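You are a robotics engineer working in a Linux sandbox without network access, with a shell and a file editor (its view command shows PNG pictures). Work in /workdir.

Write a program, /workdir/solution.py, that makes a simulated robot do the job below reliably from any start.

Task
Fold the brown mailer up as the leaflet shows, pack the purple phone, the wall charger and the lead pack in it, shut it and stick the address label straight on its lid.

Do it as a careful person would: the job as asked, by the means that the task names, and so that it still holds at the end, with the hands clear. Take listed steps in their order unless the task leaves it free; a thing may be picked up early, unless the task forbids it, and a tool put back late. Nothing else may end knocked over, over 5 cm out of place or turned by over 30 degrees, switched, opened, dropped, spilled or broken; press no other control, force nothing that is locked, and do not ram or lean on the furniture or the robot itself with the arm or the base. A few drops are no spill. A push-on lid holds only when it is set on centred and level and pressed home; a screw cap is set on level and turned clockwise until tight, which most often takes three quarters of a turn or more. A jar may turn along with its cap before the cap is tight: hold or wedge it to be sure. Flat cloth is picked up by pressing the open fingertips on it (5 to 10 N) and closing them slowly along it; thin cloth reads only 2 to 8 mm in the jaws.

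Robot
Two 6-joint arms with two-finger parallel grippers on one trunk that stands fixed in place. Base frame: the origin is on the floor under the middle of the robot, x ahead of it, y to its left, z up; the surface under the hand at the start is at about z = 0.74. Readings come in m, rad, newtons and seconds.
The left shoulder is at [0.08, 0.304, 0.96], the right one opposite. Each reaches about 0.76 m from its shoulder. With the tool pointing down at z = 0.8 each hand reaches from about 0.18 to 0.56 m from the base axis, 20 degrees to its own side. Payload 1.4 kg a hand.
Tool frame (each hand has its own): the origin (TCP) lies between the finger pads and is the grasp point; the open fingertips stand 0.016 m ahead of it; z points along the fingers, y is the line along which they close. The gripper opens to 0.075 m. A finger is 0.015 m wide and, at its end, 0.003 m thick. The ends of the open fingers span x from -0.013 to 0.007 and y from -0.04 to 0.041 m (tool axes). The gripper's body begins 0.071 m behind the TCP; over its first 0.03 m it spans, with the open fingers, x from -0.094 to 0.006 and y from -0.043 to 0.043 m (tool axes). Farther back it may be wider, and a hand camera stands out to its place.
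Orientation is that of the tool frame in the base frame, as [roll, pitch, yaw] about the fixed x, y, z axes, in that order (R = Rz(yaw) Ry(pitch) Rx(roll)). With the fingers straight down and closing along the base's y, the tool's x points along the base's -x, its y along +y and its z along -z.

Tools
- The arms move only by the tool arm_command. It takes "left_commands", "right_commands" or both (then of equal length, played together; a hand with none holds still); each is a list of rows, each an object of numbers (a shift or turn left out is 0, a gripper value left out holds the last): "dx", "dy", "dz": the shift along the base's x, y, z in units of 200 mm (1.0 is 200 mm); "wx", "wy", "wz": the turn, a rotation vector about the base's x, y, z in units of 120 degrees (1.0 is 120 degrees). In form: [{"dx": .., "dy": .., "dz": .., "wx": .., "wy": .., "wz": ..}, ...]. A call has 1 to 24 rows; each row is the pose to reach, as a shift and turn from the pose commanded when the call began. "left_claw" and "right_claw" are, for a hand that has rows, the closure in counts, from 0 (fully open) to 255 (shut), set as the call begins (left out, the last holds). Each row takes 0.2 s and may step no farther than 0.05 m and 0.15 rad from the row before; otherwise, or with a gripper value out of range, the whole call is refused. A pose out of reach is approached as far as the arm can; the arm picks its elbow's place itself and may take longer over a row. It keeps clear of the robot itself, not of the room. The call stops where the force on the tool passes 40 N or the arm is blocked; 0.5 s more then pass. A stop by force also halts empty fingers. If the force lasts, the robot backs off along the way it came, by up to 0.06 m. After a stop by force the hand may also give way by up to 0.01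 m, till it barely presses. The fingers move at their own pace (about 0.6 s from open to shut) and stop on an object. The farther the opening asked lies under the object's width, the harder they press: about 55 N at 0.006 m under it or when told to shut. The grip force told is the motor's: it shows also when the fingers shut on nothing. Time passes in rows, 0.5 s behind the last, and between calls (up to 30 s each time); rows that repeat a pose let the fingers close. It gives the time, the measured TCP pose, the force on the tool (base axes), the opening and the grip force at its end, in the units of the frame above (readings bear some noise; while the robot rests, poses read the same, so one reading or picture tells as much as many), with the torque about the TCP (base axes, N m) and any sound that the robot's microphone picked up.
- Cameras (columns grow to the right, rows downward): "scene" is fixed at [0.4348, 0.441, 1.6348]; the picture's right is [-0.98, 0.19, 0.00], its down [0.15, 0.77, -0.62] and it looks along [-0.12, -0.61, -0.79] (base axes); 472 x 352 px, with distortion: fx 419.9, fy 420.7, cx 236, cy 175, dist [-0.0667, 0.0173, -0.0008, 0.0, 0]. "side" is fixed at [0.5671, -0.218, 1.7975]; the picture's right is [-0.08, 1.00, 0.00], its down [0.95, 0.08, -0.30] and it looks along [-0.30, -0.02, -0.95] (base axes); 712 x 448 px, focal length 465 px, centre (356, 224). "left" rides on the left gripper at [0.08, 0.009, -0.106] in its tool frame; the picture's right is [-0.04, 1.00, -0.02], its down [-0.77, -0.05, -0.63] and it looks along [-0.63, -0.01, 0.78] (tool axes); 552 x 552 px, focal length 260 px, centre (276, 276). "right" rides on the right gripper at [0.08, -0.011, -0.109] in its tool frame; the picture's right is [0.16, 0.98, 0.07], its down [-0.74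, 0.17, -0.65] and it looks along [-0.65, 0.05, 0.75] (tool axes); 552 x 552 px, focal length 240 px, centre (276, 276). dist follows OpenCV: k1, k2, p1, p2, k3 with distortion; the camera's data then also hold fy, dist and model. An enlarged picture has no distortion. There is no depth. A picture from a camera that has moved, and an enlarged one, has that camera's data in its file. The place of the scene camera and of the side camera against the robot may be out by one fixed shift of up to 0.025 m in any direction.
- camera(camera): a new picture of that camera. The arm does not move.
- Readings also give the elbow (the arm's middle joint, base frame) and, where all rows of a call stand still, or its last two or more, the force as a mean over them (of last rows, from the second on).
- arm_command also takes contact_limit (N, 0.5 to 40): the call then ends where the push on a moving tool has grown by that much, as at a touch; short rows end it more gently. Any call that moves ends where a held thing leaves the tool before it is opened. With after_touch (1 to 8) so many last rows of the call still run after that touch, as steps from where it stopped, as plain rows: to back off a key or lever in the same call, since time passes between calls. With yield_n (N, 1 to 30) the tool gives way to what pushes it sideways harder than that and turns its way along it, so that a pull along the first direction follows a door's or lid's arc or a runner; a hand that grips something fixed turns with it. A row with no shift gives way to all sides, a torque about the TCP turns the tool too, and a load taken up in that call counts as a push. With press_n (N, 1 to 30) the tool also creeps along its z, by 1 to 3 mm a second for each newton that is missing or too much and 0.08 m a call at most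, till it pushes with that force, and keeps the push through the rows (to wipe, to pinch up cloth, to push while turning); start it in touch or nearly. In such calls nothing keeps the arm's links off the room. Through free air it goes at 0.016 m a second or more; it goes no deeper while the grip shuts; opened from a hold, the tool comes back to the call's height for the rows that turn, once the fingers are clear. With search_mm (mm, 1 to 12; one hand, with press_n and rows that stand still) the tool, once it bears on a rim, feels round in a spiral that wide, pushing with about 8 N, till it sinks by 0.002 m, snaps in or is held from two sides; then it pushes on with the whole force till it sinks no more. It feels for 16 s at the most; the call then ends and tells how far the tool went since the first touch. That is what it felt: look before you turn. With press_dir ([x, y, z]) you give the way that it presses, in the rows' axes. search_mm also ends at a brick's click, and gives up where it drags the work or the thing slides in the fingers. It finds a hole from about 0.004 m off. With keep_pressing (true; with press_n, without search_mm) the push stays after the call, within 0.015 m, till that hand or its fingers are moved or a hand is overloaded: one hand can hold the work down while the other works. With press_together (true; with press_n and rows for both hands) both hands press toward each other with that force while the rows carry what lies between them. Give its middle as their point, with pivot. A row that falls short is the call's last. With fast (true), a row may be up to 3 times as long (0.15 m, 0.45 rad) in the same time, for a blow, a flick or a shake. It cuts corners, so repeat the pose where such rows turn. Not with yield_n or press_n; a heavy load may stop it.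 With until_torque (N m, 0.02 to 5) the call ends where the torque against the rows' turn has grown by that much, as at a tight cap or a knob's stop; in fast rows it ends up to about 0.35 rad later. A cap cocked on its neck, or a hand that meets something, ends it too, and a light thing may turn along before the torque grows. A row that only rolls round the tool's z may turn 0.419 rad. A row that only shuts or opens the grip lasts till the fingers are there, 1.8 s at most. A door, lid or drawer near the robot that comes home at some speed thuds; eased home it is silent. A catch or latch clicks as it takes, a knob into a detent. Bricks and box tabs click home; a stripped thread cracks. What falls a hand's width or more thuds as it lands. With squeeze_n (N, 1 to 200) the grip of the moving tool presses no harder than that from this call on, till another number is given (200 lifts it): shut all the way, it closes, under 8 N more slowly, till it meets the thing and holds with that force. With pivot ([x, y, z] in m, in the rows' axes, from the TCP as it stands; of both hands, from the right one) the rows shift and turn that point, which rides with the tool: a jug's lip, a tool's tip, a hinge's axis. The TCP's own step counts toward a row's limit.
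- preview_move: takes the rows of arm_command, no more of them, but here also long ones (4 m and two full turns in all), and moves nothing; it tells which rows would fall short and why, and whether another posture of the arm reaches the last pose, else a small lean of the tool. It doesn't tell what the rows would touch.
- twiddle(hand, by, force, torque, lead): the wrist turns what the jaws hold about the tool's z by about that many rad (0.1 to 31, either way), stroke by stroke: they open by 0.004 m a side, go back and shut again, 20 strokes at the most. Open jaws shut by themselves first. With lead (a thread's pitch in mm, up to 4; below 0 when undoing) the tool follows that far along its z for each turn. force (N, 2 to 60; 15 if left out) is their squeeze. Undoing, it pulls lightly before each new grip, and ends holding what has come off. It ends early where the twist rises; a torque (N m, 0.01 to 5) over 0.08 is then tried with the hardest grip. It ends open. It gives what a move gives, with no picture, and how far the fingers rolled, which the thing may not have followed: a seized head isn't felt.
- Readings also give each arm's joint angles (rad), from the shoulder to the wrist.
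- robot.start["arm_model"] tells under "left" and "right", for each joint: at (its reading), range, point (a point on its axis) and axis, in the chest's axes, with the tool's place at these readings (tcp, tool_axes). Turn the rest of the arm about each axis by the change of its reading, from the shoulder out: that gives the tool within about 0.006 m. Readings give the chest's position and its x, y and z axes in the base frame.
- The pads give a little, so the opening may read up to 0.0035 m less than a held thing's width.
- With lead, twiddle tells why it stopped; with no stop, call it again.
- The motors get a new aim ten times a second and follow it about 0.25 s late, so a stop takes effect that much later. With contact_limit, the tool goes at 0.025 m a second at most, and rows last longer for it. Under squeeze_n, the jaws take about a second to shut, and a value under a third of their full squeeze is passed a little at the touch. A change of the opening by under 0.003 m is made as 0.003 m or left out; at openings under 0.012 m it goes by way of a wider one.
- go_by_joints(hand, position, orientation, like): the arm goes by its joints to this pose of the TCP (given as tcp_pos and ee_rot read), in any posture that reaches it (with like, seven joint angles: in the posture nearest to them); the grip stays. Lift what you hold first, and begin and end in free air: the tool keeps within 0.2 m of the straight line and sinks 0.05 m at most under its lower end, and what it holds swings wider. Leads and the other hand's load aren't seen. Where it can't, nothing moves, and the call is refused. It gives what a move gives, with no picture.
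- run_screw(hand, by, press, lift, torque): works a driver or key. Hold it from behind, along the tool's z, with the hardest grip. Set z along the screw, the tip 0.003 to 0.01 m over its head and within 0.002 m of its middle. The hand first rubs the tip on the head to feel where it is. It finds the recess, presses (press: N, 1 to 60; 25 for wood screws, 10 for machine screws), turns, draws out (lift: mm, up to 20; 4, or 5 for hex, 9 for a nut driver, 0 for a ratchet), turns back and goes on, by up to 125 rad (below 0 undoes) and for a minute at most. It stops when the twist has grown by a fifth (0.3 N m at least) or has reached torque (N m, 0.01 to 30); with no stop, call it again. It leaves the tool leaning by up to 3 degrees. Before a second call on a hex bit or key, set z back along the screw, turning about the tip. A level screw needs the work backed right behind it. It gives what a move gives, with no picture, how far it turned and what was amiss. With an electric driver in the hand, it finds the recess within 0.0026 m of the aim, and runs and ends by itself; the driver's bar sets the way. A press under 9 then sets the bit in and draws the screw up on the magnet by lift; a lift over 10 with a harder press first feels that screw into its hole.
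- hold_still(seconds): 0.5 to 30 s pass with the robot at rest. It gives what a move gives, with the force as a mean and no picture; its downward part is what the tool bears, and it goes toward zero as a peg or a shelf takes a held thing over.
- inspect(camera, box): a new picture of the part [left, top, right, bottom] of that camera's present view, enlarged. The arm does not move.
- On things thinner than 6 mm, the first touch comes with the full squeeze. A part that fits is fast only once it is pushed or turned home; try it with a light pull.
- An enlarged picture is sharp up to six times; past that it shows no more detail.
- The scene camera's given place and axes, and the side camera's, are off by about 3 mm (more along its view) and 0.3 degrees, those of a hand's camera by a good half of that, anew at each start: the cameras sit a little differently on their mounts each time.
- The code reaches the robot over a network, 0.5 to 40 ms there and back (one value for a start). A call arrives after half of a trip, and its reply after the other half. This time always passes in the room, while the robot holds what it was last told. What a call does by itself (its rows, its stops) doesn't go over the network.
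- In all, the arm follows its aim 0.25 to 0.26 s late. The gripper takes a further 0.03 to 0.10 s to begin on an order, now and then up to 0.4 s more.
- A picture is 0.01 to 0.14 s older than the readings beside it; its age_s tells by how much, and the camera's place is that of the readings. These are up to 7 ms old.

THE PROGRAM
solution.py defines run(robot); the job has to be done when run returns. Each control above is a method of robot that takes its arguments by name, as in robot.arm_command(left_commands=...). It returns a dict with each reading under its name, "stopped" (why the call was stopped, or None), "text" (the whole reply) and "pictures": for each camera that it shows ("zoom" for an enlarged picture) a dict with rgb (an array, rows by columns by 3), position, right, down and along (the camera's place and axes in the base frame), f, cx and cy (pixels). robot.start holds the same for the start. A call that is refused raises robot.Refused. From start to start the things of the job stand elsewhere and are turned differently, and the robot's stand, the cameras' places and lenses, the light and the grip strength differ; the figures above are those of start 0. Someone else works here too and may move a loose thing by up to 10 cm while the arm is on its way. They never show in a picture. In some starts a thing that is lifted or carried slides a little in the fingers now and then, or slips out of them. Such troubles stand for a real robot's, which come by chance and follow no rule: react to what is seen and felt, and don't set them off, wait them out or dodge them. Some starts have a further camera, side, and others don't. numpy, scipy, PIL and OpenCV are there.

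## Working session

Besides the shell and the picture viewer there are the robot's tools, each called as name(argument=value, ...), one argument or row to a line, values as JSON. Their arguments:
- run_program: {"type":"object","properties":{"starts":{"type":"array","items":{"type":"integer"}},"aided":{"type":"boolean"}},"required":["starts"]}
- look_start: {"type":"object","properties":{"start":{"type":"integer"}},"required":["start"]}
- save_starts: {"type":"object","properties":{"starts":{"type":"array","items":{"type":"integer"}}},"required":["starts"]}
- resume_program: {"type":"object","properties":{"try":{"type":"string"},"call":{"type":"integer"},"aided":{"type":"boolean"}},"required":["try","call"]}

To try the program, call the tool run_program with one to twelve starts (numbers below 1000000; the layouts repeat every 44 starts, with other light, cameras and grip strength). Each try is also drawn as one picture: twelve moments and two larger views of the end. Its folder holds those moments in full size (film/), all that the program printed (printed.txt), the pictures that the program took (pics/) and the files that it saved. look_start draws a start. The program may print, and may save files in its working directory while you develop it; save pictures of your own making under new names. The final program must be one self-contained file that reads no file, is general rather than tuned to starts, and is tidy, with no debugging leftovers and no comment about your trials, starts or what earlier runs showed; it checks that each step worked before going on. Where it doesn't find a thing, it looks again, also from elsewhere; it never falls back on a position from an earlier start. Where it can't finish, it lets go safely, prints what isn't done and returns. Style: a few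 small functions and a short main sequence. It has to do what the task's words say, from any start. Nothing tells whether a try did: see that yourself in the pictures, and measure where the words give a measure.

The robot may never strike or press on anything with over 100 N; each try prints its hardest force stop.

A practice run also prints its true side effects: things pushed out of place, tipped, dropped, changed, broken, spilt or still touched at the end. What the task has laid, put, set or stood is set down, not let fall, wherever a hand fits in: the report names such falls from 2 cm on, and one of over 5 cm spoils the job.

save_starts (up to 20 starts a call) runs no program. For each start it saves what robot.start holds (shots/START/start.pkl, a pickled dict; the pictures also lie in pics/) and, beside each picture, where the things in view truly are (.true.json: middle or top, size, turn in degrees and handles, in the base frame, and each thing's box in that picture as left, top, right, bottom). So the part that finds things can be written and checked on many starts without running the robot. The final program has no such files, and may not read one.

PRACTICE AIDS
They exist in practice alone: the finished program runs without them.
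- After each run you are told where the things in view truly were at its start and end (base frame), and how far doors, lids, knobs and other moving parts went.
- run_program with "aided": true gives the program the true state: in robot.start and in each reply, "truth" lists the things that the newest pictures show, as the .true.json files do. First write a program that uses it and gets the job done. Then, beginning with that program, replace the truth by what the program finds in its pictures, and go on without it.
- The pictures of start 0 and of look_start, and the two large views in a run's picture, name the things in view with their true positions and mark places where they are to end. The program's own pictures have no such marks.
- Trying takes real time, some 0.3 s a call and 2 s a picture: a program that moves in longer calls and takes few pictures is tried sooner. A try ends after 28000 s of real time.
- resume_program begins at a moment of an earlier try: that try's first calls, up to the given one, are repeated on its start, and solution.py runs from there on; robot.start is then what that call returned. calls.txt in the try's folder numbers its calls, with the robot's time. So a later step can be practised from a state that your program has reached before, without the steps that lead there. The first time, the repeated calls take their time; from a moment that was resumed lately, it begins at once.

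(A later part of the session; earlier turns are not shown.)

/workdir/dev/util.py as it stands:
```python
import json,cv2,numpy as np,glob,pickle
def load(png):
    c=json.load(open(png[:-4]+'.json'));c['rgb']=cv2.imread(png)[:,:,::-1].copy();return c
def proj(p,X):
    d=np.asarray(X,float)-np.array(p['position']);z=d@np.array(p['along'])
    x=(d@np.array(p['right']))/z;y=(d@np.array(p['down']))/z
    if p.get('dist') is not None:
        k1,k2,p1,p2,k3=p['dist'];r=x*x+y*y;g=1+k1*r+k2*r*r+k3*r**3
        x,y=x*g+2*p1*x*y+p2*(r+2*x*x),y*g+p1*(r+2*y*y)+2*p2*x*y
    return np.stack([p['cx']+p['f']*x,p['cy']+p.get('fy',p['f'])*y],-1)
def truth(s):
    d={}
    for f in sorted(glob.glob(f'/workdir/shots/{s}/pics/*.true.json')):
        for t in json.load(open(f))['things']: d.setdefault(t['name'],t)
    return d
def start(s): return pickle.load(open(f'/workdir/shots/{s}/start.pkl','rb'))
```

```bash
cd /workdir && wc -l dev/*.py && cat dev/core.py
```

```text
  264 dev/core.py
   47 dev/dry.py
   48 dev/flatfit.py
   38 dev/kin.py
   59 dev/lab.py
   12 dev/mont.py
   19 dev/precal.py
   32 dev/shape.py
   16 dev/util.py
  535 total
import numpy as np
import cv2
from scipy.ndimage import map_coordinates
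from scipy.spatial.transform import Rotation

# ---------------------------------------------------------------- geometry (mm, rad)

X_AXIS, Y_AXIS, UP = np.eye(3)
inv = np.linalg.inv
norm = np.linalg.norm
rad = np.radians


def unit(v):
    return np.asarray(v, float) / norm(v)


def rot(v):
    return cv2.Rodrigues(np.asarray(v, float))[0]


def rotvec(R):
    return Rotation.from_matrix(R).as_rotvec()


def frame(R=None, p=(0, 0, 0)):
    M = np.eye(4)
    M[:3, 3] = p
    if R is not None:
        M[:3, :3] = R
    return M


def shift(x=0.0, y=0.0, z=0.0):
    return frame(None, (x, y, z))


def turn(axis, degrees, about=(0, 0, 0)):
    R = rot(unit(axis) * rad(degrees))
    return frame(R, np.asarray(about) - R @ about)


def apply(M, points):
    return np.asarray(points, float) @ M[:3, :3].T + M[:3, 3]


def between(A, B, t):
    R = rot(rotvec(B[:3, :3] @ A[:3, :3].T) * t) @ A[:3, :3]
    return frame(R, A[:3, 3] + t * (B[:3, 3] - A[:3, 3]))


def offset(A, B):
    """Shift and rotation vector that lead from pose A to pose B."""
    return np.r_[B[:3, 3] - A[:3, 3], rotvec(B[:3, :3] @ A[:3, :3].T)]


# ---------------------------------------------------------------- arms

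JOINTS = [0, 1, 3, 4, 5, 6]
TIP = shift(z=16)
STIFFNESS = np.array([80, 80, 80, 10, 10, 10.0])
FRICTION = np.array([7, 4, 6, 9, 10, 10]) * 1e-3
FRICTION_PER_NM = np.array([0, 1.85, 2, 10, 8, 0]) * 1e-3
DROOP = np.array([0, -3, -3, 0, 0, 0]) * 1e-3
FLEX = np.array([0, 1, 1, 5, 1, 0]) * 1e-3
BACKLASH = np.array([4, 1.2, 0.5, 0.9, 1.1, 1.2]) * 1e-3
LINK_MASS = (1.4, 1.0, 0.45, 0.4, 0.7)


class Arm:
    """One arm. Poses are those of the point between the fingertips, in the base frame."""

    def __init__(self, start, name):
        model = start["arm_model"][name]
        chest = np.array(start["chest position"])
        self.name = name
        self.side = 1 if name == "right" else -1
        self.zero = np.array(model["at"])[JOINTS]
        self.low, self.high = np.array(model["range"])[JOINTS].T
        self.points = (np.array(model["point"])[JOINTS] + chest) * 1e3
        self.axes = np.array([unit(model["axis"][j]) for j in JOINTS])
        axes = Rotation.from_matrix(np.array(model["tool_axes"]).T).as_matrix()
        self.tool = frame(axes, (np.array(model["tcp"]) + chest) * 1e3) @ TIP
        self.offsets = np.zeros(6)
        self.mount = np.eye(4)
        self.trim = np.eye(4)
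        self.q = self.zero
        self.read(start)
        self.sent = self.tcp
        self.aim = self.wanted = self.q
        self.way = np.zeros(6)
        self.push = np.zeros(3)

    def chain(self, q):
        """Tip pose by the motors' angles, with each joint's axis and a point on it."""
        R, p, axes, points = np.eye(3), np.zeros(3), [], []
        for axis, point, angle in zip(self.axes, self.points, q - self.zero):
            axes.append(R @ axis)
            points.append(R @ point + p)
            R = R @ rot(axis * angle)
            p = points[-1] - R @ point
        return frame(R, p) @ self.tool, np.array(axes), np.array(points)

    def jacobian(self, q):
        M, axes, points = self.chain(q)
        return M, np.vstack([np.cross(axes, M[:3, 3] - points).T, axes.T])

    def weight(self, q):
        """Torque of the arm's own weight on each joint."""
        M, axes, p = self.chain(q)
        centres = np.array([*(p[1:4] + p[2:5]) / 2, p[5], apply(M, (-44, 0, -116))])
        mass = np.array(LINK_MASS)[:, None]
        levers = [(mass * (centres - p[j]))[max(j - 1, 0):].sum(0) for j in range(6)]
        return (np.cross(levers, -9.81e-3 * UP) * axes).sum(1)

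    def inverse(self, goal, q):
        q = np.array(q, float)
        scale = np.array([1e-3] * 3 + [0.3] * 3)
        for _ in range(30):
            M, J = self.jacobian(q)
            error, J = offset(M, goal) * scale, J * scale[:, None]
            if norm(error) < 2e-5:
                break
            step = np.linalg.solve(J.T @ J + 1e-5 * np.eye(6), J.T @ error)
            q += step * min(1, 0.5 / np.abs(step).max())
            q[2] = max(q[2], 0.3)
        return q, norm(error) * 1e3

    def bend(self, q, way):
        """What the links' angles have over the motors'."""
        return self.offsets + FLEX * self.weight(q) - BACKLASH * way

    def forward(self, q, way):
        return self.trim @ self.mount @ self.chain(q + self.bend(q, way))[0]

    def solve(self, goal, seed):
        """Motor angles for a true pose, and by how many mm it is missed."""
        q, miss = self.inverse(inv(self.trim @ self.mount) @ goal, seed + self.offsets)
        return q - self.bend(q, 0), miss

    def read(self, reply):
        R = Rotation.from_euler("xyz", reply[self.name + "_ee_rot"]).as_matrix()
        self.tcp = frame(R, np.array(reply[self.name + "_tcp_pos"]) * 1e3)
        self.q = self.inverse(self.tcp @ TIP, np.array(reply[self.name + "_joint angles"])[JOINTS])[0]
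        self.gap = reply[self.name + "_finger_gap"] * 1e3

    @property
    def slack(self):
        return np.clip((self.aim - self.q) / 0.008, -1, 1)

    @property
    def pose(self):
        return self.forward(self.q, self.slack)

    @property
    def goal(self):
        return self.forward(self.wanted, 0)

    @property
    def force(self):
        """What the fingertips press with (N), by how far the joints fall short."""
        J = self.jacobian(self.q)[1][:3].T * 1e-3
        scale = 1 / (STIFFNESS * (FRICTION + FRICTION_PER_NM * np.abs(self.weight(self.q))))
        return self.push + np.linalg.lstsq(J * scale[:, None], STIFFNESS * (self.wanted - self.q) * scale)[0]

    def command(self, q, push):
        """TCP pose to send so that the soft, sticky joints come to q and press with push (N)."""
        M, J = self.jacobian(q)
        torque = J[:3].T @ push * 1e-3
        self.way = np.clip(self.way + (q - self.wanted) / 0.002 + (torque - J[:3].T @ self.push * 1e-3) / 0.2, -1, 1)
        band = FRICTION + FRICTION_PER_NM * np.abs(self.weight(q) - torque) + BACKLASH
        aim = q + 0.9 * band * self.way + DROOP + torque / STIFFNESS
        self.wanted, self.push = q, push
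        self.aim = np.clip(aim, self.low + 0.005, self.high - 0.005)
        return self.chain(self.aim)[0] @ inv(TIP)


def row(start, pose):
    return dict(zip(("dx", "dy", "dz", "wx", "wy", "wz"),
                    map(float, offset(start, pose) / np.repeat([200, rad(120)], 3))))


class Rig:
    """Both arms, moved along joint paths."""

    def __init__(self, robot):
        self.robot = robot
        self.left, self.right = self.arms = [Arm(robot.start, name) for name in ("left", "right")]
        self.reply = robot.start

    def take(self, reply):
        self.reply = reply
        for arm in self.arms:
            arm.read(reply)

    def play(self, paths, settle=1, **options):
        """paths: for each arm a list of (joint angles, push)."""
        count = max(map(len, paths.values())) + settle
        for arm in paths:
            if not arm.push.any():
                arm.way = np.clip(arm.way + (arm.wanted - arm.q) / 0.002, -1, 1)
        for first in range(0, count, 24):
            for arm, path in paths.items():
                poses = [arm.command(*path[min(i, len(path) - 1)]) for i in range(first, min(first + 24, count))]
                options[arm.name + "_commands"] = [row(arm.sent, pose) for pose in poses]
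                arm.sent = poses[-1]
            self.take(self.robot.arm_command(fast=True, **options))
            if self.reply["stopped"]:
                print("STOPPED", self.reply["stopped"])
            if "out of reach" in self.reply["text"]:
                raise RuntimeError([l for l in self.reply["text"].split("\n") if "out of reach" in l])

    def move(self, routes, speed=80.0, settle=1, **options):
        """Straight lines through poses, or (pose, push) pairs; the arms keep in step."""
        paths = {arm: [(arm.wanted, arm.push)] for arm in routes}
        last = {arm: (arm.goal, arm.push) for arm in routes}
        for i in range(max(map(len, routes.values()))):
            stops = {arm: route[min(i, len(route) - 1)] for arm, route in routes.items()}
            stops = {arm: s if isinstance(s, tuple) else (s, np.zeros(3)) for arm, s in stops.items()}
            gaps = [offset(last[arm][0], stops[arm][0]) for arm in routes]
            forces = [norm(last[arm][1] - stops[arm][1]) / 3 for arm in routes]
            steps = int(np.ceil(max(1, *forces, *(max(norm(g[:3]) / (0.2 * speed), norm(g[3:]) / 0.15) for g in gaps))))
            for arm, (pose, push) in stops.items():
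                for t in np.arange(1, steps + 1) / steps:
                    q, miss = arm.solve(between(last[arm][0], pose, t), paths[arm][-1][0])
                    if miss > 1 or (q < arm.low).any() or (q > arm.high).any():
                        unreachable(arm, q, miss)
                    paths[arm].append((q, last[arm][1] * (1 - t) + np.asarray(push) * t))
            last = {arm: (pose, np.asarray(push, float)) for arm, (pose, push) in stops.items()}
        self.play({arm: path[1:] for arm, path in paths.items()}, settle, **options)

    def swing(self, goals, settle=2, **options):
        """Through free air, by the joints."""
        ends = {arm: posture(arm, goal) for arm, goal in goals.items()}
        weights = np.array([1.6, 1.6, 1.2, 1, 1, 0.8])
        steps = 4 + int(max(norm((q - arm.wanted) * weights) for arm, q in ends.items()) / 0.17)
        shares = (1 - np.cos(np.pi * np.arange(1, steps + 1) / steps)) / 2
        self.play({arm: [(arm.wanted + (q - arm.wanted) * t, np.zeros(3)) for t in shares]
                   for arm, q in ends.items()}, settle, **options)

    def grip(self, arm, gap, **options):
        options[arm.name + "_claw"] = int(round(255 * (1 - gap / 75)))
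        self.play({arm: [(arm.wanted, arm.push)]}, 2, **options)


def unreachable(arm, q, miss):
    raise RuntimeError(f"{arm.name} misses by {miss:.0f} at {np.degrees(q).round()}")


def posture(arm, goal):
    """Joint angles for a pose, with the elbow up and the wrist unflipped."""
    wrist = apply(goal, (-44, 0, -180)) - arm.points[0]
    heading = np.arctan2(wrist[1], wrist[0]) * arm.axes[0][2]
    q, miss = arm.solve(goal, np.array([heading, 0.6, 1.3, 1.0, np.pi / 2, 0]))
    q[5] = (q[5] + np.pi) % (2 * np.pi) - np.pi
    if miss > 1 or (q < arm.low).any() or (q > arm.high).any():
        unreachable(arm, q, miss)
    return q


def hand(point, camera, lean=0.0, toward=0.0):
    """Fingers down at point, camera side at the azimuth camera, wrist leaning toward an azimuth."""
    axis = (-np.sin(rad(toward)), np.cos(rad(toward)), 0)
    return shift(*point) @ turn(axis, lean) @ turn(UP, camera) @ turn(X_AXIS, 180)
```

```bash
cd /workdir && cat dev/lab.py && cat dev/dry.py && cat solution.py && cat last pics.sh
```

```text
import sys,os,pickle,re
from core import *
import util
np.set_printoptions(precision=1,suppress=True,linewidth=200)
SHORT={'front wall':'F','back wall':'B','lid':'L','tuck flap':'T'}
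for s_ in('left','right'):
    for a_,b_ in{'front ear':'fe','back ear':'be','outer wall':'o','wall top':'t','inner wall':'i','lid wing':'w'}.items():SHORT[s_+' '+a_]=s_[0]+b_
def startno(): return int(re.search(r'start(\d+)',os.getcwd()).group(1))
def precal(rig):
    cal=pickle.load(open('/workdir/dev/precal.pkl','rb'))
    for a in rig.arms:a.offsets,a.mount,_=cal[startno(),a.name]
def things(reply): return {t['name']:t for t in reply.get('truth',[])}
def box(reply):
    m=things(reply)['brown mailer'];return shift(*np.array(m['centre'])*1e3-[0,0,.8])@turn(UP,m['yaw'])
def status(rig,tag,B=None,arms=None):
    th=things(rig.reply);o=f"#{CALLS[0]} {tag}: "
    if 'brown mailer' in th:
        m=th['brown mailer'];o+=f"M{[round(x*1e3) for x in m['centre']]} {m['yaw']:.0f} t{m['tilt']} "
    o+=' '.join(f"{SHORT[n[13:]]}={t['now']:.3g}" for n,t in sorted(th.items()) if 'now' in t and abs(t['now'])>.25)
    for a in (rig.arms if arms is None else arms):
        R=np.eye(3) if B is None else B[:3,:3].T
        o+=f" |{a.name[0]} {apply(inv(B),a.pose[:3,3]) if B is not None else ''} f{R@a.force}"
    extra=[l for l in rig.reply['text'].split('\n') if not re.match(r'(t:|left_|right_|chest|(left|right) joints allow)',l)]
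    print(re.sub(r'\[ +','[',re.sub(' +',' ',o)),*extra)
def zoom(robot,cam,X,r):
    p=pickle.load(open(f'/workdir/shots/{startno()}/start.pkl','rb'))['pictures'][cam];X=np.array(X)/1e3;u=util.proj(p,X);k=p['f']*r/1e3/((X-p['position'])@p['along'])
    H,W=p['rgb'].shape[:2]
    return robot.inspect(camera=cam,box=[int(max(0,u[0]-k)),int(max(0,u[1]-k)),int(min(W,u[0]+k)),int(min(H,u[1]+k))])
def tolog():
    sys.stdout=open('log.txt','w',buffering=1)
def angle(rig,name):return things(rig.reply).get('brown mailer '+name,{'now':0})['now']

import glob
CALLS=[0]
class Counted:
    def __init__(s,r):s.r=r;s.start=r.start;s.Refused=r.Refused
    def __getattr__(s,k):
        def f(**o):CALLS[0]+=1;return getattr(s.r,k)(**o)
        return f
def key(r):return (r['t'],tuple(r['left_tcp_pos']),tuple(r['right_tcp_pos']))
def begin(robot):
    tolog();now=robot.start;dry=vars(robot).get('dry');robot=Counted(robot);robot.start=util.start(startno()) if now['t']>0 else now
    rig=Rig(robot);precal(rig);states={};take=rig.take
    if now['t']>0:
        for f in sorted(glob.glob(f'/workdir/runs/*_start{startno()}*/state.pkl'))[::-1]:
            d=pickle.load(open(f,'rb'))
            far=lambda k:np.abs(np.hstack(k)-np.hstack(key(now)))@[1,*[300]*6]
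            k=min(d,key=far)
            if far(k)<1.2:
                CALLS[0],arms,_=d[k];print('resumed',f.split('/')[-2],CALLS[0],round(far(k),2))
                for a,v in zip(rig.arms,arms):vars(a).update(v)
                break
        else:raise SystemExit(f'NO STATE {key(now)} {k}')
        rig.take(now)
    def save(r):
        take(r);states[key(r)]=(CALLS[0],[dict(vars(a)) for a in rig.arms],{k:v for k,v in r.items() if k!='pictures'})
        if not dry:pickle.dump(states,open('state.pkl','wb'))
    rig.take=save
    return rig,robot,*rig.arms
# kinematic dry run of solution.py: python3 dev/dry.py start...
import sys;sys.path[:0]=['/workdir/dev','/workdir']
import core,lab,util,shape,numpy as np,traceback,io,contextlib
from core import *
def line():
    return [f.lineno for f in traceback.extract_stack() if f.filename.endswith(('solution.py','steps.py'))]
seen={}
def warn(kind,val,info=''):
    k=(kind,tuple(line()))
    if k not in seen or val<seen[k][0]:seen[k]=(val,info)
core.unreachable=lambda a,q,m:warn('REACH '+a.name,-m-np.degrees(np.maximum(q-a.high,a.low-q).max()),np.degrees(q).round())
def play(self,paths,settle=1,**o):
    for a in self.arms:
        if a.name+'_claw' in o:a.gap=75*(1-o[a.name+'_claw']/255)
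    n=max(map(len,paths.values()));self.reply['t']=round(self.reply['t']+.2*(n+settle)+.5,1)
    for i in sorted({*range(0,n,3),n-1}):
        for a,p in paths.items():a.command(*p[min(i,len(p)-1)]);a.q=a.wanted
        P={a:{k:apply(a.mount,v[::3]) for k,v in shape.parts(a,a.q+a.offsets,a.gap).items()} for a in self.arms}
        N={a:{k:v[::3] for k,v in shape.parts(a,a.aim,a.gap).items()} for a in self.arms}
        d=shape.nearest(*P.values())
        if d[0]<10:warn('HANDS',d[0],d[1:])
        for a,b in(self.arms,self.arms[::-1]):
            d=shape.nearest({k:N[a][k] for k in('j4','j5','fore')},N[b])
            if d[0]<40:warn('ARMS',d[0],d[1:])
        for a in paths:
            for k,v in N[a].items():
                b=np.hypot(np.maximum(v[:,0]-145,0),np.maximum(np.abs(v[:,2]-820)-30,0)).min()
                if b<30:warn('BEAM '+a.name,b,k)
                z=P[a][k][:,2].min()-TZ
                if z<(-4 if k in('f1','f2') else 6):warn('TABLE '+a.name,z,k)
core.Rig.play=play
class Robot:
    def __init__(s,st):
        s.start=util.start(st);s.start['truth']=list(util.truth(st).values())
    def __getattr__(s,k):return lambda **o:s.start
lab.tolog=lambda:None
for arg in sys.argv[1:]:
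    st=int(lab.re.search(r'start(\d+)',arg).group(1)) if ':' in arg else int(arg)
    lab.startno=lambda:st
    sys.modules.pop('solution',None);sys.modules.pop('steps',None);import solution
    r=Robot(st);TZ=lab.box(r.start)[2,3]
    if ':' in arg:
        d,c=arg.split(':');r.start=[v[2] for v in lab.pickle.load(open(f'/workdir/runs/{d}/state.pkl','rb')).values() if v[0]==int(c)][0]
    seen.clear();r.dry=True
    with contextlib.redirect_stdout(io.StringIO()):solution.run(r)
    print('start',st,'t',r.start['t'])
    for (k,l),(v,i) in seen.items():print(' ',k,l,round(v),i)
import sys;sys.path.insert(0,'/workdir/dev')
from lab import *
def run(robot):
    rig,robot,L,R=begin(robot);B=box(rig.reply)
    def S(tag,arms=(R,)): status(rig,tag+f' g{R.gap:.0f}/{rig.reply["right_grasp_force"]:.0f}',B,arms)
    h=10
    for g in(56,50,44,38,32,26,20,14,0):
        a=np.arctan2(h,g);z=min(35,62*np.sin(a)-h);rig.move({R:[(B@hand((60,-56-62*np.cos(a)+g/2,z),0),(0,0,-np.interp(g,[0,14,40],[0,5,9])))]},right_claw=int(255*(1-g/75)),speed=150);S('close')
    if angle(rig,'front wall')<60 and not vars(robot.r).get('dry'):return
    W=lambda a,z=45:B@turn(-X_AXIS,a-90,(0,-56,1))@hand((60,-56,z),0)
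    for t in(0,30):
        if t:rig.take(robot.hold_still(seconds=t));S('held')
        rig.move({R:[B@hand((60,-75,25),0)]},right_claw=0,settle=3);S('off',());B=box(rig.reply)
        rig.move({R:[W(90,30)]},right_claw=255,settle=3);S('on');B=box(rig.reply)
    rig.move({R:[B@hand((60,-75,25),0)]},right_claw=0,settle=3);S('off',());B=box(rig.reply)
    E=B@shift(45,-56,0);F=lambda v,w:E[:3,:3]@np.array([0,v,w]);peak=[90]
    def f(a,r=50,lean=0,N=0):
        peak[0]=max(peak[0],a);T=max(0,5.5*(a-.57*(peak[0]-15))/r);c,s=np.cos(rad(a)),np.sin(rad(a))
        return E@shift(0,-r*c-1.5,r*s+2)@turn(-X_AXIS,lean)@hand((0,0,0),0,22,0),F(N*c+T*s,T*c-N*s)
    H=lambda z:B@hand((25,40,z),-90,55,180)
    rig.move({R:[shift(z=40)@R.goal,f(40,90),f(22,65,-10)]});rig.swing({L:H(60)},left_claw=255);rig.grip(R,0)
    rig.move({L:[H(20),H(3),(H(3),(0,0,-18))]})
    for A in((30,45,60),(90,),(120,),(135,),(150,),(165,),(180,)):
        rig.move({R:[f(a,45,-10) for a in A]},speed=30,settle=2);S(f'fold {A}')
        if angle(rig,'front wall')<A[-1]-35 and not vars(robot.r).get('dry'):return
    for A in((165,),(150,),(130,),(110,),(90,),(60,)):
        rig.move({R:[f(a,45,-10) for a in A]},speed=30,settle=2);S(f'back {A}')
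#!/bin/bash
n=$(ls -d /workdir/runs/* | tail -1 | sed 's/_start.*//'); for d in ${n}_*; do echo "## $d"; cut -c1-200 $d/log.txt | sed "s,M\[,[,; s, t0 , ,"; done
#!/bin/bash
# usage: pics.sh cols width [sed range] [run dir]
d=${4:-$(ls -d /workdir/runs/* | tail -1)}
python3 /workdir/dev/mont.py /tmp/m.png $1 $2 $(ls $d/pics/*.png | grep -v /000_ | sed -n "${3:-1,\$p}")
```

View /workdir/start0/pics/000_side.png

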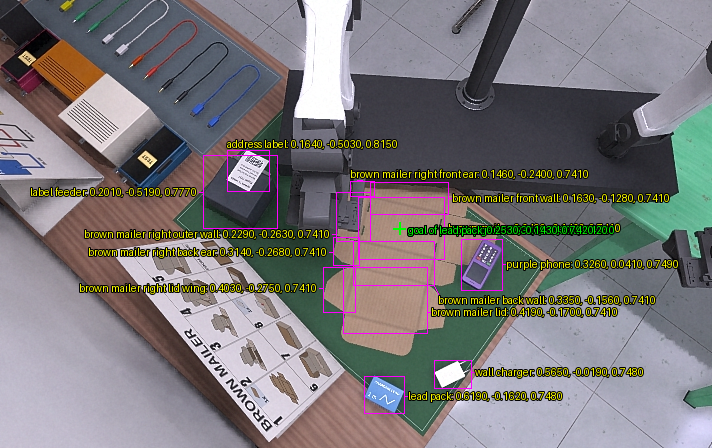

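View /workdir/start0/pics/000_scene.png

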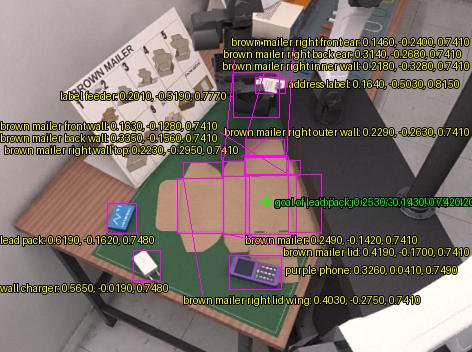

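```bash
cd /workdir && ls; ls runs | tail -8; ls runs/024_start4 runs/024_start4/film; cat runs/023_start4/log.txt | cut -c1-200; cat runs/024_start4/log.txt | cut -c1-200; ls /tmp/*.png; cat dev/shape.py dev/util.py dev/flatfit.py dev/precal.py
```

```text
dev
last
pics
pics.sh
runs
shots
solution.py
start0
018_start4
018_start8
019_start4
020_start4
021_start4
022_start4
023_start4
024_start4
runs/024_start4:
calls.txt
film
film.png
log.txt
printed.txt
solution.py
state.pkl

runs/024_start4/film:
00_12s.png
01_18s.png
02_25s.png
03_25s.png
04_30s.png
05_36s.png
06_67s.png
07_74s.png
08_79s.png
09_79s.png
10_86s.png
11_90s.png
resumed 020_start4 8 0.06
#12 roll g63/0: M[405, -11, 743] -110 t0 F=40.6 |r [60. -80.6 12.7] f[-0.8 0.7 -11. ]
#14 back g75/0: M[405, -11, 743] -110 t0 F=14.6 |r [60.1 -90.9 -1.7] f[0.2 0.1 -7.2]
#15 close g57/0: M[404, -10, 743] -111 t0 F=16.8 |r [59.6 -89. -0.6] f[0.1 -0.2 -2.6]
#16 close g46/0: M[407, -12, 743] -110 t0 F=11.9 |r [61. -92.4 2.3] f[0.1 0.1 -2.1]
#17 close g36/0: M[410, -12, 743] -110 t0 F=14.2 |r [60.1 -95.6 5.5] f[0.2 -0.1 -1.8]
#18 close g28/0: M[411, -13, 743] -110 t0 F=16.6 |r [62.5 -96.7 9.1] f[-0. -0.1 -0.9]
#19 close g20/0: M[415, -14, 743] -109 t0 F=16.6 |r [62.8 -94.9 14.2] f[-0.3 0. -0. ]
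#20 close g13/0: M[420, -15, 743] -109 t0 F=16.6 |r [62.8 -90.2 22.4] f[-0.1 -0. 1.4]
#21 close g0/44: M[420, -15, 743] -109 t0 F=16.6 |r [62.2 -54.7 43.1] f[-0.2 -0.1 2. ]
#22 off g75/0: M[420, -15, 743] -109 t0 F=16.6
#23 on g0/45: M[420, -15, 743] -109 t0 F=16.6 |r [60.6 -54.7 30. ] f[-0.2 -0.2 1. ]
#24 held g0/45: M[420, -15, 743] -109 t0 F=16.6 |r [60.6 -54.6 30. ] f[-0.2 -0.2 1. ]
#25 off g75/0: M[420, -15, 743] -109 t0 F=16.6
#26 on g0/41: M[420, -15, 743] -109 t0 F=16.6 |r [59.4 -55.1 31.9] f[-0.2 0.1 -1.2]
#27 off g75/0: M[420, -15, 743] -109 t0 F=16.6
#32 fold (30, 45, 60) g0/42: M[420, -15, 743] -109 t0 F=16.6 |r [39.5 -67.2 46. ] f[0.4 0.1 1.7]
#33 fold (90,) g0/42: M[420, -15, 743] -109 t0 F=16.6 |r [36.6 -29. 61.3] f[-0. 1.3 -0.3]
#34 fold (120,) g0/42: M[420, -15, 743] -109 t0 F=16.6 |r [48.9 -6.6 45.9] f[-0.5 0.5 -0.9]
#35 fold (135,) g0/42: M[420, -15, 743] -109 t0 F=16.6 |r [54.5 -2.2 32.4] f[-0.3 -0.4 -0.9]
#36 fold (150,) g0/42: M[420, -15, 743] -109 t0 F=16.6 |r [61.2 -5. 14.1] f[-0.2 -0.7 -0.1]
#37 fold (165,) g0/42: M[420, -15, 743] -109 t0 F=16.6 |r [65.7 -9.6 1. ] f[-1. -0.4 -2.9]
#38 fold (180,) g0/42: M[420, -15, 743] -109 t0 F=16.6 |r [65.4 -10.8 0. ] f[-3.2 -0.2 -12.8]
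#39 back (165,) g0/42: M[420, -15, 743] -109 t0 F=16.6 |r [66.2 -9.3 1.3] f[-1.2 -0.6 -2.6]
#40 back (150,) g0/42: M[420, -15, 743] -109 t0 F=16.6 |r [59.6 -10.6 12.7] f[-0.8 0.6 -1.4]
#41 back (130,) g0/43: M[420, -15, 743] -109 t0 F=16.6 |r [51.9 -13.5 34.2] f[-0.6 0.2 -0.7]
#42 back (110,) g0/42: M[420, -15, 743] -109 t0 F=16.6 |r [46.5 -33.6 44.9] f[-0.4 0.1 -0.8]
#43 back (90,) g0/42: M[420, -15, 743] -109 t0 F=16.6 |r [45.3 -52.9 46.6] f[0. -0.9 0.2]
#44 back (60,) g0/42: M[420, -15, 743] -109 t0 F=16.6 |r [45.5 -80.3 40.3] f[0.2 0.1 0.2]
resumed 023_start4 14 0.09
#15 close g57/4: M[404, -10, 743] -111 t0 F=15.3 |r [59. -90.4 -1.3] f[0.3 -0.8 -7.5]
#16 close g51/3: M[405, -10, 743] -110 t0 F=17.7 |r [58.7 -90.8 0.8] f[0.2 -0.8 -8.2]
#17 close g45/5: M[407, -10, 743] -110 t0 F=20 |r [58.5 -90.8 3.3] f[0.2 -0.8 -8.3]
#18 close g40/6: M[408, -10, 743] -110 t0 F=22.2 |r [58.4 -91.4 5.3] f[0.2 -1. -8.1]
#19 close g33/7: M[409, -10, 743] -110 t0 F=26.2 |r [57.4 -92.3 9.1] f[0.3 -1.2 -7.4]
#20 close g27/8: M[410, -10, 743] -110 t0 F=30.2 |r [57.2 -92. 13.6] f[0.2 -1.5 -7.1]
#21 close g22/17: M[410, -10, 743] -110 t0 F=35.4 |r [57.2 -91.4 18.1] f[0.3 -2. -5.6]
STOPPED stopped in row 2 (right hand): the held thing left the tool; the commanded pose is now the measured one
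#22 close g14/11: M[407, -7, 743] -111 t0 F=48.8 |r [55.2 -91.1 28.9] f[0.4 -2.1 -5.5] stopped in row 2 (right hand): the held thing left the tool; the commanded pose is now the measured one
#23 close g2/58: M[424, -13, 743] -111 t0 F=85.5 |r [55.7 -42.3 42.7] f[0.2 -2.8 -2.6]
#24 off g75/0: M[424, -15, 743] -110 t0 F=40.8
#25 on g1/58: M[431, -15, 744] -110 t1 F=86.3 rbe=1 ro=1 |r [57.5 -52.9 48. ] f[0. -0.8 -8.4]
#26 held g1/58: M[431, -16, 744] -110 t0 F=86.5 rbe=1 ro=0.7 |r [60.6 -58.4 46.8] f[-0.1 -1. -8.1]
#27 off g75/0: M[431, -17, 743] -110 t0 F=49.7 rbe=1 ro=0.6
#28 on g1/57: M[436, -22, 744] -109 t0 F=87.1 rbe=1 ro=0.7 |r [57.3 -51.2 35.8] f[0.2 -1.7 -3.3]
#29 off g75/0: M[436, -23, 743] -109 t0 F=49.8 rbe=1 ro=0.5
#34 fold (30, 45, 60) g1/58: M[418, -6, 745] -110 t1 B=1.4 F=79.1 rbe=1.1 rw=1 ro=0.7 |r [33.7 -85.2 48.8] f[-0.3 3. -3.7]
#35 fold (90,) g2/58: M[423, -8, 743] -108 t0 F=84.6 rbe=1.1 rw=1 |r [37.9 -73.4 46.6] f[1.8 7.4 0.7]
#36 fold (120,) g2/58: M[423, -8, 743] -108 t0 F=89.1 rbe=1.1 rw=1 |r [38.5 -68.3 46. ] f[-0.3 12.2 -9.3]
#37 fold (135,) g2/58: M[423, -8, 743] -108 t0 F=91.3 rbe=1.1 rw=1 |r [38.1 -66.1 45.3] f[-2.1 13.4 -16.1]
/tmp/m.png
from core import *
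from scipy.spatial import cKDTree
def boxpts(lo,hi,s=3):
    g=[np.linspace(a,b,max(2,int((b-a)/s)+1)) for a,b in zip(lo,hi)];P=np.stack(np.meshgrid(*g),-1).reshape(-1,3)
    return P[((P==lo)|(P==hi)).any(1)]
def cyl(a,b,r,s=4):
    a=np.array(a,float);b=np.array(b,float);d=unit(b-a);e=unit(np.cross(d,[.3,.5,.8]));f=np.cross(d,e);t=np.linspace(0,2*np.pi,int(6.3*r/s))
    ring=np.outer(np.cos(t),e)+np.outer(np.sin(t),f)
    return np.vstack([a+(b-a)*k+ring*r for k in np.linspace(0,1,int(norm(b-a)/s)+2)]+[c+ring*r*k for c in(a,b) for k in(.25,.5,.75)])
def finger(s=2):
    P=[]
    for h in np.arange(0,79,s):
        x0=np.interp(h,[0,40,56,67,78],[-6,-43,-67,-93,-94]);t=np.interp(h,[0,40,60,78],[3,9,15,19])
        for x in np.linspace(x0,5,int((5-x0)/s)+1):P+=[(x,0,-h),(x,t,-h)]
        for y in np.linspace(0,t,4):P+=[(x0,y,-h),(5,y,-h)]
    return np.array(P)
FING=finger()
RAIL=boxpts((-94,-45,-97),(8,45,-84));MOTOR=cyl((-44,0,-96),(-44,0,-210),29);STALK=boxpts((-20,-4,-126),(80,4,-118))
CAM=apply(shift(84,0,-126)@turn(Y_AXIS,-40),boxpts((-11,-16,-11),(11,16,11)))
def handparts(gap):
    return dict(f1=FING+[0,gap/2,0],f2=FING*[1,-1,1]-[0,gap/2,0],rail=RAIL,motor=MOTOR,stalk=STALK,cam=CAM)
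def parts(arm,q,gap):
    M,ax,p=arm.chain(q);d={k:apply(M,v) for k,v in handparts(gap).items()}
    o=unit(p[4]-apply(M,(-44,0,-182.5)))
    d['j5']=cyl(p[4]-o*10,p[4]+o*35,30);d['j4']=cyl(p[3]-ax[3]*35,p[3]+ax[3]*35,30);d['fore']=cyl(p[2],p[3],28,8);d['upper']=cyl(p[1],p[2],35,10)
    return d
def nearest(A,B):
    nb=sum([[k]*len(v) for k,v in B.items()],[]);t=cKDTree(np.vstack(list(B.values())));best=(999,'','')
    for k,v in A.items():
        d,i=t.query(v,distance_upper_bound=min(best[0],120));j=d.argmin()
        if d[j]<best[0]:best=(d[j],k,nb[i[j]])
    return best
import json,cv2,numpy as np,glob,pickle
def load(png):
    c=json.load(open(png[:-4]+'.json'));c['rgb']=cv2.imread(png)[:,:,::-1].copy();return c
def proj(p,X):
    d=np.asarray(X,float)-np.array(p['position']);z=d@np.array(p['along'])
    x=(d@np.array(p['right']))/z;y=(d@np.array(p['down']))/z
    if p.get('dist') is not None:
        k1,k2,p1,p2,k3=p['dist'];r=x*x+y*y;g=1+k1*r+k2*r*r+k3*r**3
        x,y=x*g+2*p1*x*y+p2*(r+2*x*x),y*g+p1*(r+2*y*y)+2*p2*x*y
    return np.stack([p['cx']+p['f']*x,p['cy']+p.get('fy',p['f'])*y],-1)
def truth(s):
    d={}
    for f in sorted(glob.glob(f'/workdir/shots/{s}/pics/*.true.json')):
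        for t in json.load(open(f))['things']: d.setdefault(t['name'],t)
    return d
def start(s): return pickle.load(open(f'/workdir/shots/{s}/start.pkl','rb'))
import numpy as np,cv2
from kin import *
from scipy.ndimage import map_coordinates
from scipy.optimize import least_squares
HALF=[(0,-106.6),(5.3,-108),(9.3,-112),(11,-117.6),(88.4,-117.6),(90,-116),(115,-114.5),(140,-100.3),(140,-62),(136,-58),(136,-56.8),(152.8,-56.8),(153.2,-53.7),(217.4,-50.5),
 (217.4,-41),(219.4,-38.5),(219.4,-21),(217.4,-18.5),(217.4,18.5),(219.4,21),(219.4,38.5),(217.4,41),(217.4,50.5),(153.2,53.7),(152.8,56.8),(136,56.8),(136,58),(140,62),(140,100.3),(115,114.5),(90,116),(88,118),(83,118),(83,120.4),
 (91,121.3),(98.5,124.2),(108.7,131.2),(119.6,142.3),(128,153),(136,165.8),(136,203.4),(83,222.4),(82.4,227.7),(78.3,227.7),(78.3,262),(76.7,270.4),(71.9,277.6),(64.7,282.3),(56.3,284),(0,284)]
OUT=np.array(HALF+[(-u,v) for u,v in HALF[-2:0:-1]])/1e3
def samples(P,step=.004,z=0):
    X=[];N=[]
    for a,b in zip(P,np.roll(P,-1,0)):
        L=np.linalg.norm(b-a)
        if L<.005:continue
        n=max(1,int(L/step));d=(b-a)/L
        for t in (np.arange(n)+.5)/n: X.append([*(a+(b-a)*t),z]);N.append([d[0],d[1],0])
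    return np.array(X),np.array(N)
SX,SD=samples(OUT)
def campose(p): return T(Ro.from_matrix(np.array([p['right'],p['down'],p['along']]).T).as_matrix(),p['position'])
def pj(p,M,X):
    Y=(X-M[:3,3])@M[:3,:3];return np.array([p['cx']-.5,p['cy']-.5])+p['f']*Y[:,:2]/np.maximum(Y[:,2:],1e-3)
def card(p):
    f=cv2.GaussianBlur(p['rgb'].astype(np.float32),(0,0),.7)
    return f,(f[...,0]-f[...,1])/(f[...,0]+f[...,1]+20)
def fit(p,M,dbg=None):
    f,c=card(p);M0=M.copy()
    for rad,sc in((40,8),(25,4),(14,2),(7,1),(4,.5),(4,.4)):
        u=pj(p,M,SX);o=np.cross(SD,[0,0,1]);t=pj(p,M,SX+SD*1e-3)-u;t/=np.linalg.norm(t,axis=1)[:,None];n=np.c_[t[:,1],-t[:,0]]
        n*=np.sign(((pj(p,M,SX+o*1e-3)-u)*n).sum(1))[:,None]
        X=SX.copy();X[((M[:3,3]-SX)*o).sum(1)>0,2]-=.0016
        u=pj(p,M,X)
        s=np.arange(-rad-3,rad+4);P=u[:,None]+s[None,:,None]*n[:,None]
        v=map_coordinates(c,[P[...,1],P[...,0]],order=1,cval=np.nan)
        R=map_coordinates(f[...,0],[P[...,1],P[...,0]],order=1,cval=np.nan)
        ok=(v[:,:-6]>.0)&(v[:,6:]<-.1)
        g=np.nan_to_num(R[:,2:-4]-R[:,4:-2])
        sco=g*ok*(1-.5*np.abs(s[3:-3])/rad)
        i=np.clip(sco.argmax(1),1,2*rad-1);a=np.arange(len(u));good=sco[a,i]>8
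        d=i-rad+np.clip(.5*(g[a,i-1]-g[a,i+1])/(g[a,i-1]-2*g[a,i]+g[a,i+1]-1e-9),-1,1)
        tg=(u+d[:,None]*n)[good];ng=n[good];Xg=X[good]
        def upd(x): return M@T(rot(x[3:]),x[:3])
        res=least_squares(lambda x:np.r_[((pj(p,upd(x),Xg)-tg)*ng).sum(1),x*np.r_[[100]*3,[10]*3]*sc],np.zeros(6),loss='cauchy',f_scale=sc)
        M=upd(res.x)
    if dbg is not None:
        im=p['rgb'][:,:,::-1].copy()
        for q in pj(p,M0,SX): cv2.circle(im,tuple(int(x) for x in np.clip(q,-99,999)),1,(255,0,0),-1)
        for q in pj(p,M,Xg): cv2.circle(im,tuple(int(round(x)) for x in q),1,(0,0,255),-1)
        dbg.append(im)
    return M,good.sum(),np.median(np.abs(res.fun)),(Xg,tg,ng)
# dev only: calibration for practice starts from the logged views
import sys;sys.path.insert(0,'/workdir/dev')
from core import *
import pickle
from scipy.optimize import least_squares
out=pickle.load(open('/tmp/cal.pkl','rb'));cal={}
for (st,s),v in out.items():
    a=Arm(pickle.load(open(f'/workdir/shots/{st}/start.pkl','rb')),s)
    D=[]
    for d in v:
        if d[2]>120 and d[3]<.15:
            M=d[8].fk(d[1]);M[:3,3]*=1e3;D.append((d[0],np.clip((d[7]-d[0])/.008,-1,1),M@TIP))
    def res(y):
        a.offsets=y[:6];a.mount=shift(*a.points[0])@frame(rot([y[9],y[10]-.012,0]),y[6:9])@shift(*-a.points[0])
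        return np.r_[np.concatenate([offset(a.forward(q,w)@shift(80,0,-122)@frame(rot(y[14:17]),y[11:14])@shift(-80,0,122),M)*np.repeat([1,300],3) for q,w,M in D]),.35*y/sig]
    sig=np.r_[.02,.008,.008,.03,.03,.03,7,7,7,.006,.008,2.5,2.5,2.5,.002,.002,.002]
    r=least_squares(res,np.zeros(17),x_scale=sig,loss='soft_l1');res(r.x)
    print(st,s,r.fun[:-17].std().round(2),(r.x/sig).round(1));cal[st,s]=(a.offsets,a.mount,r.x[11:17])
pickle.dump(cal,open('/workdir/dev/precal.pkl','wb'))
```

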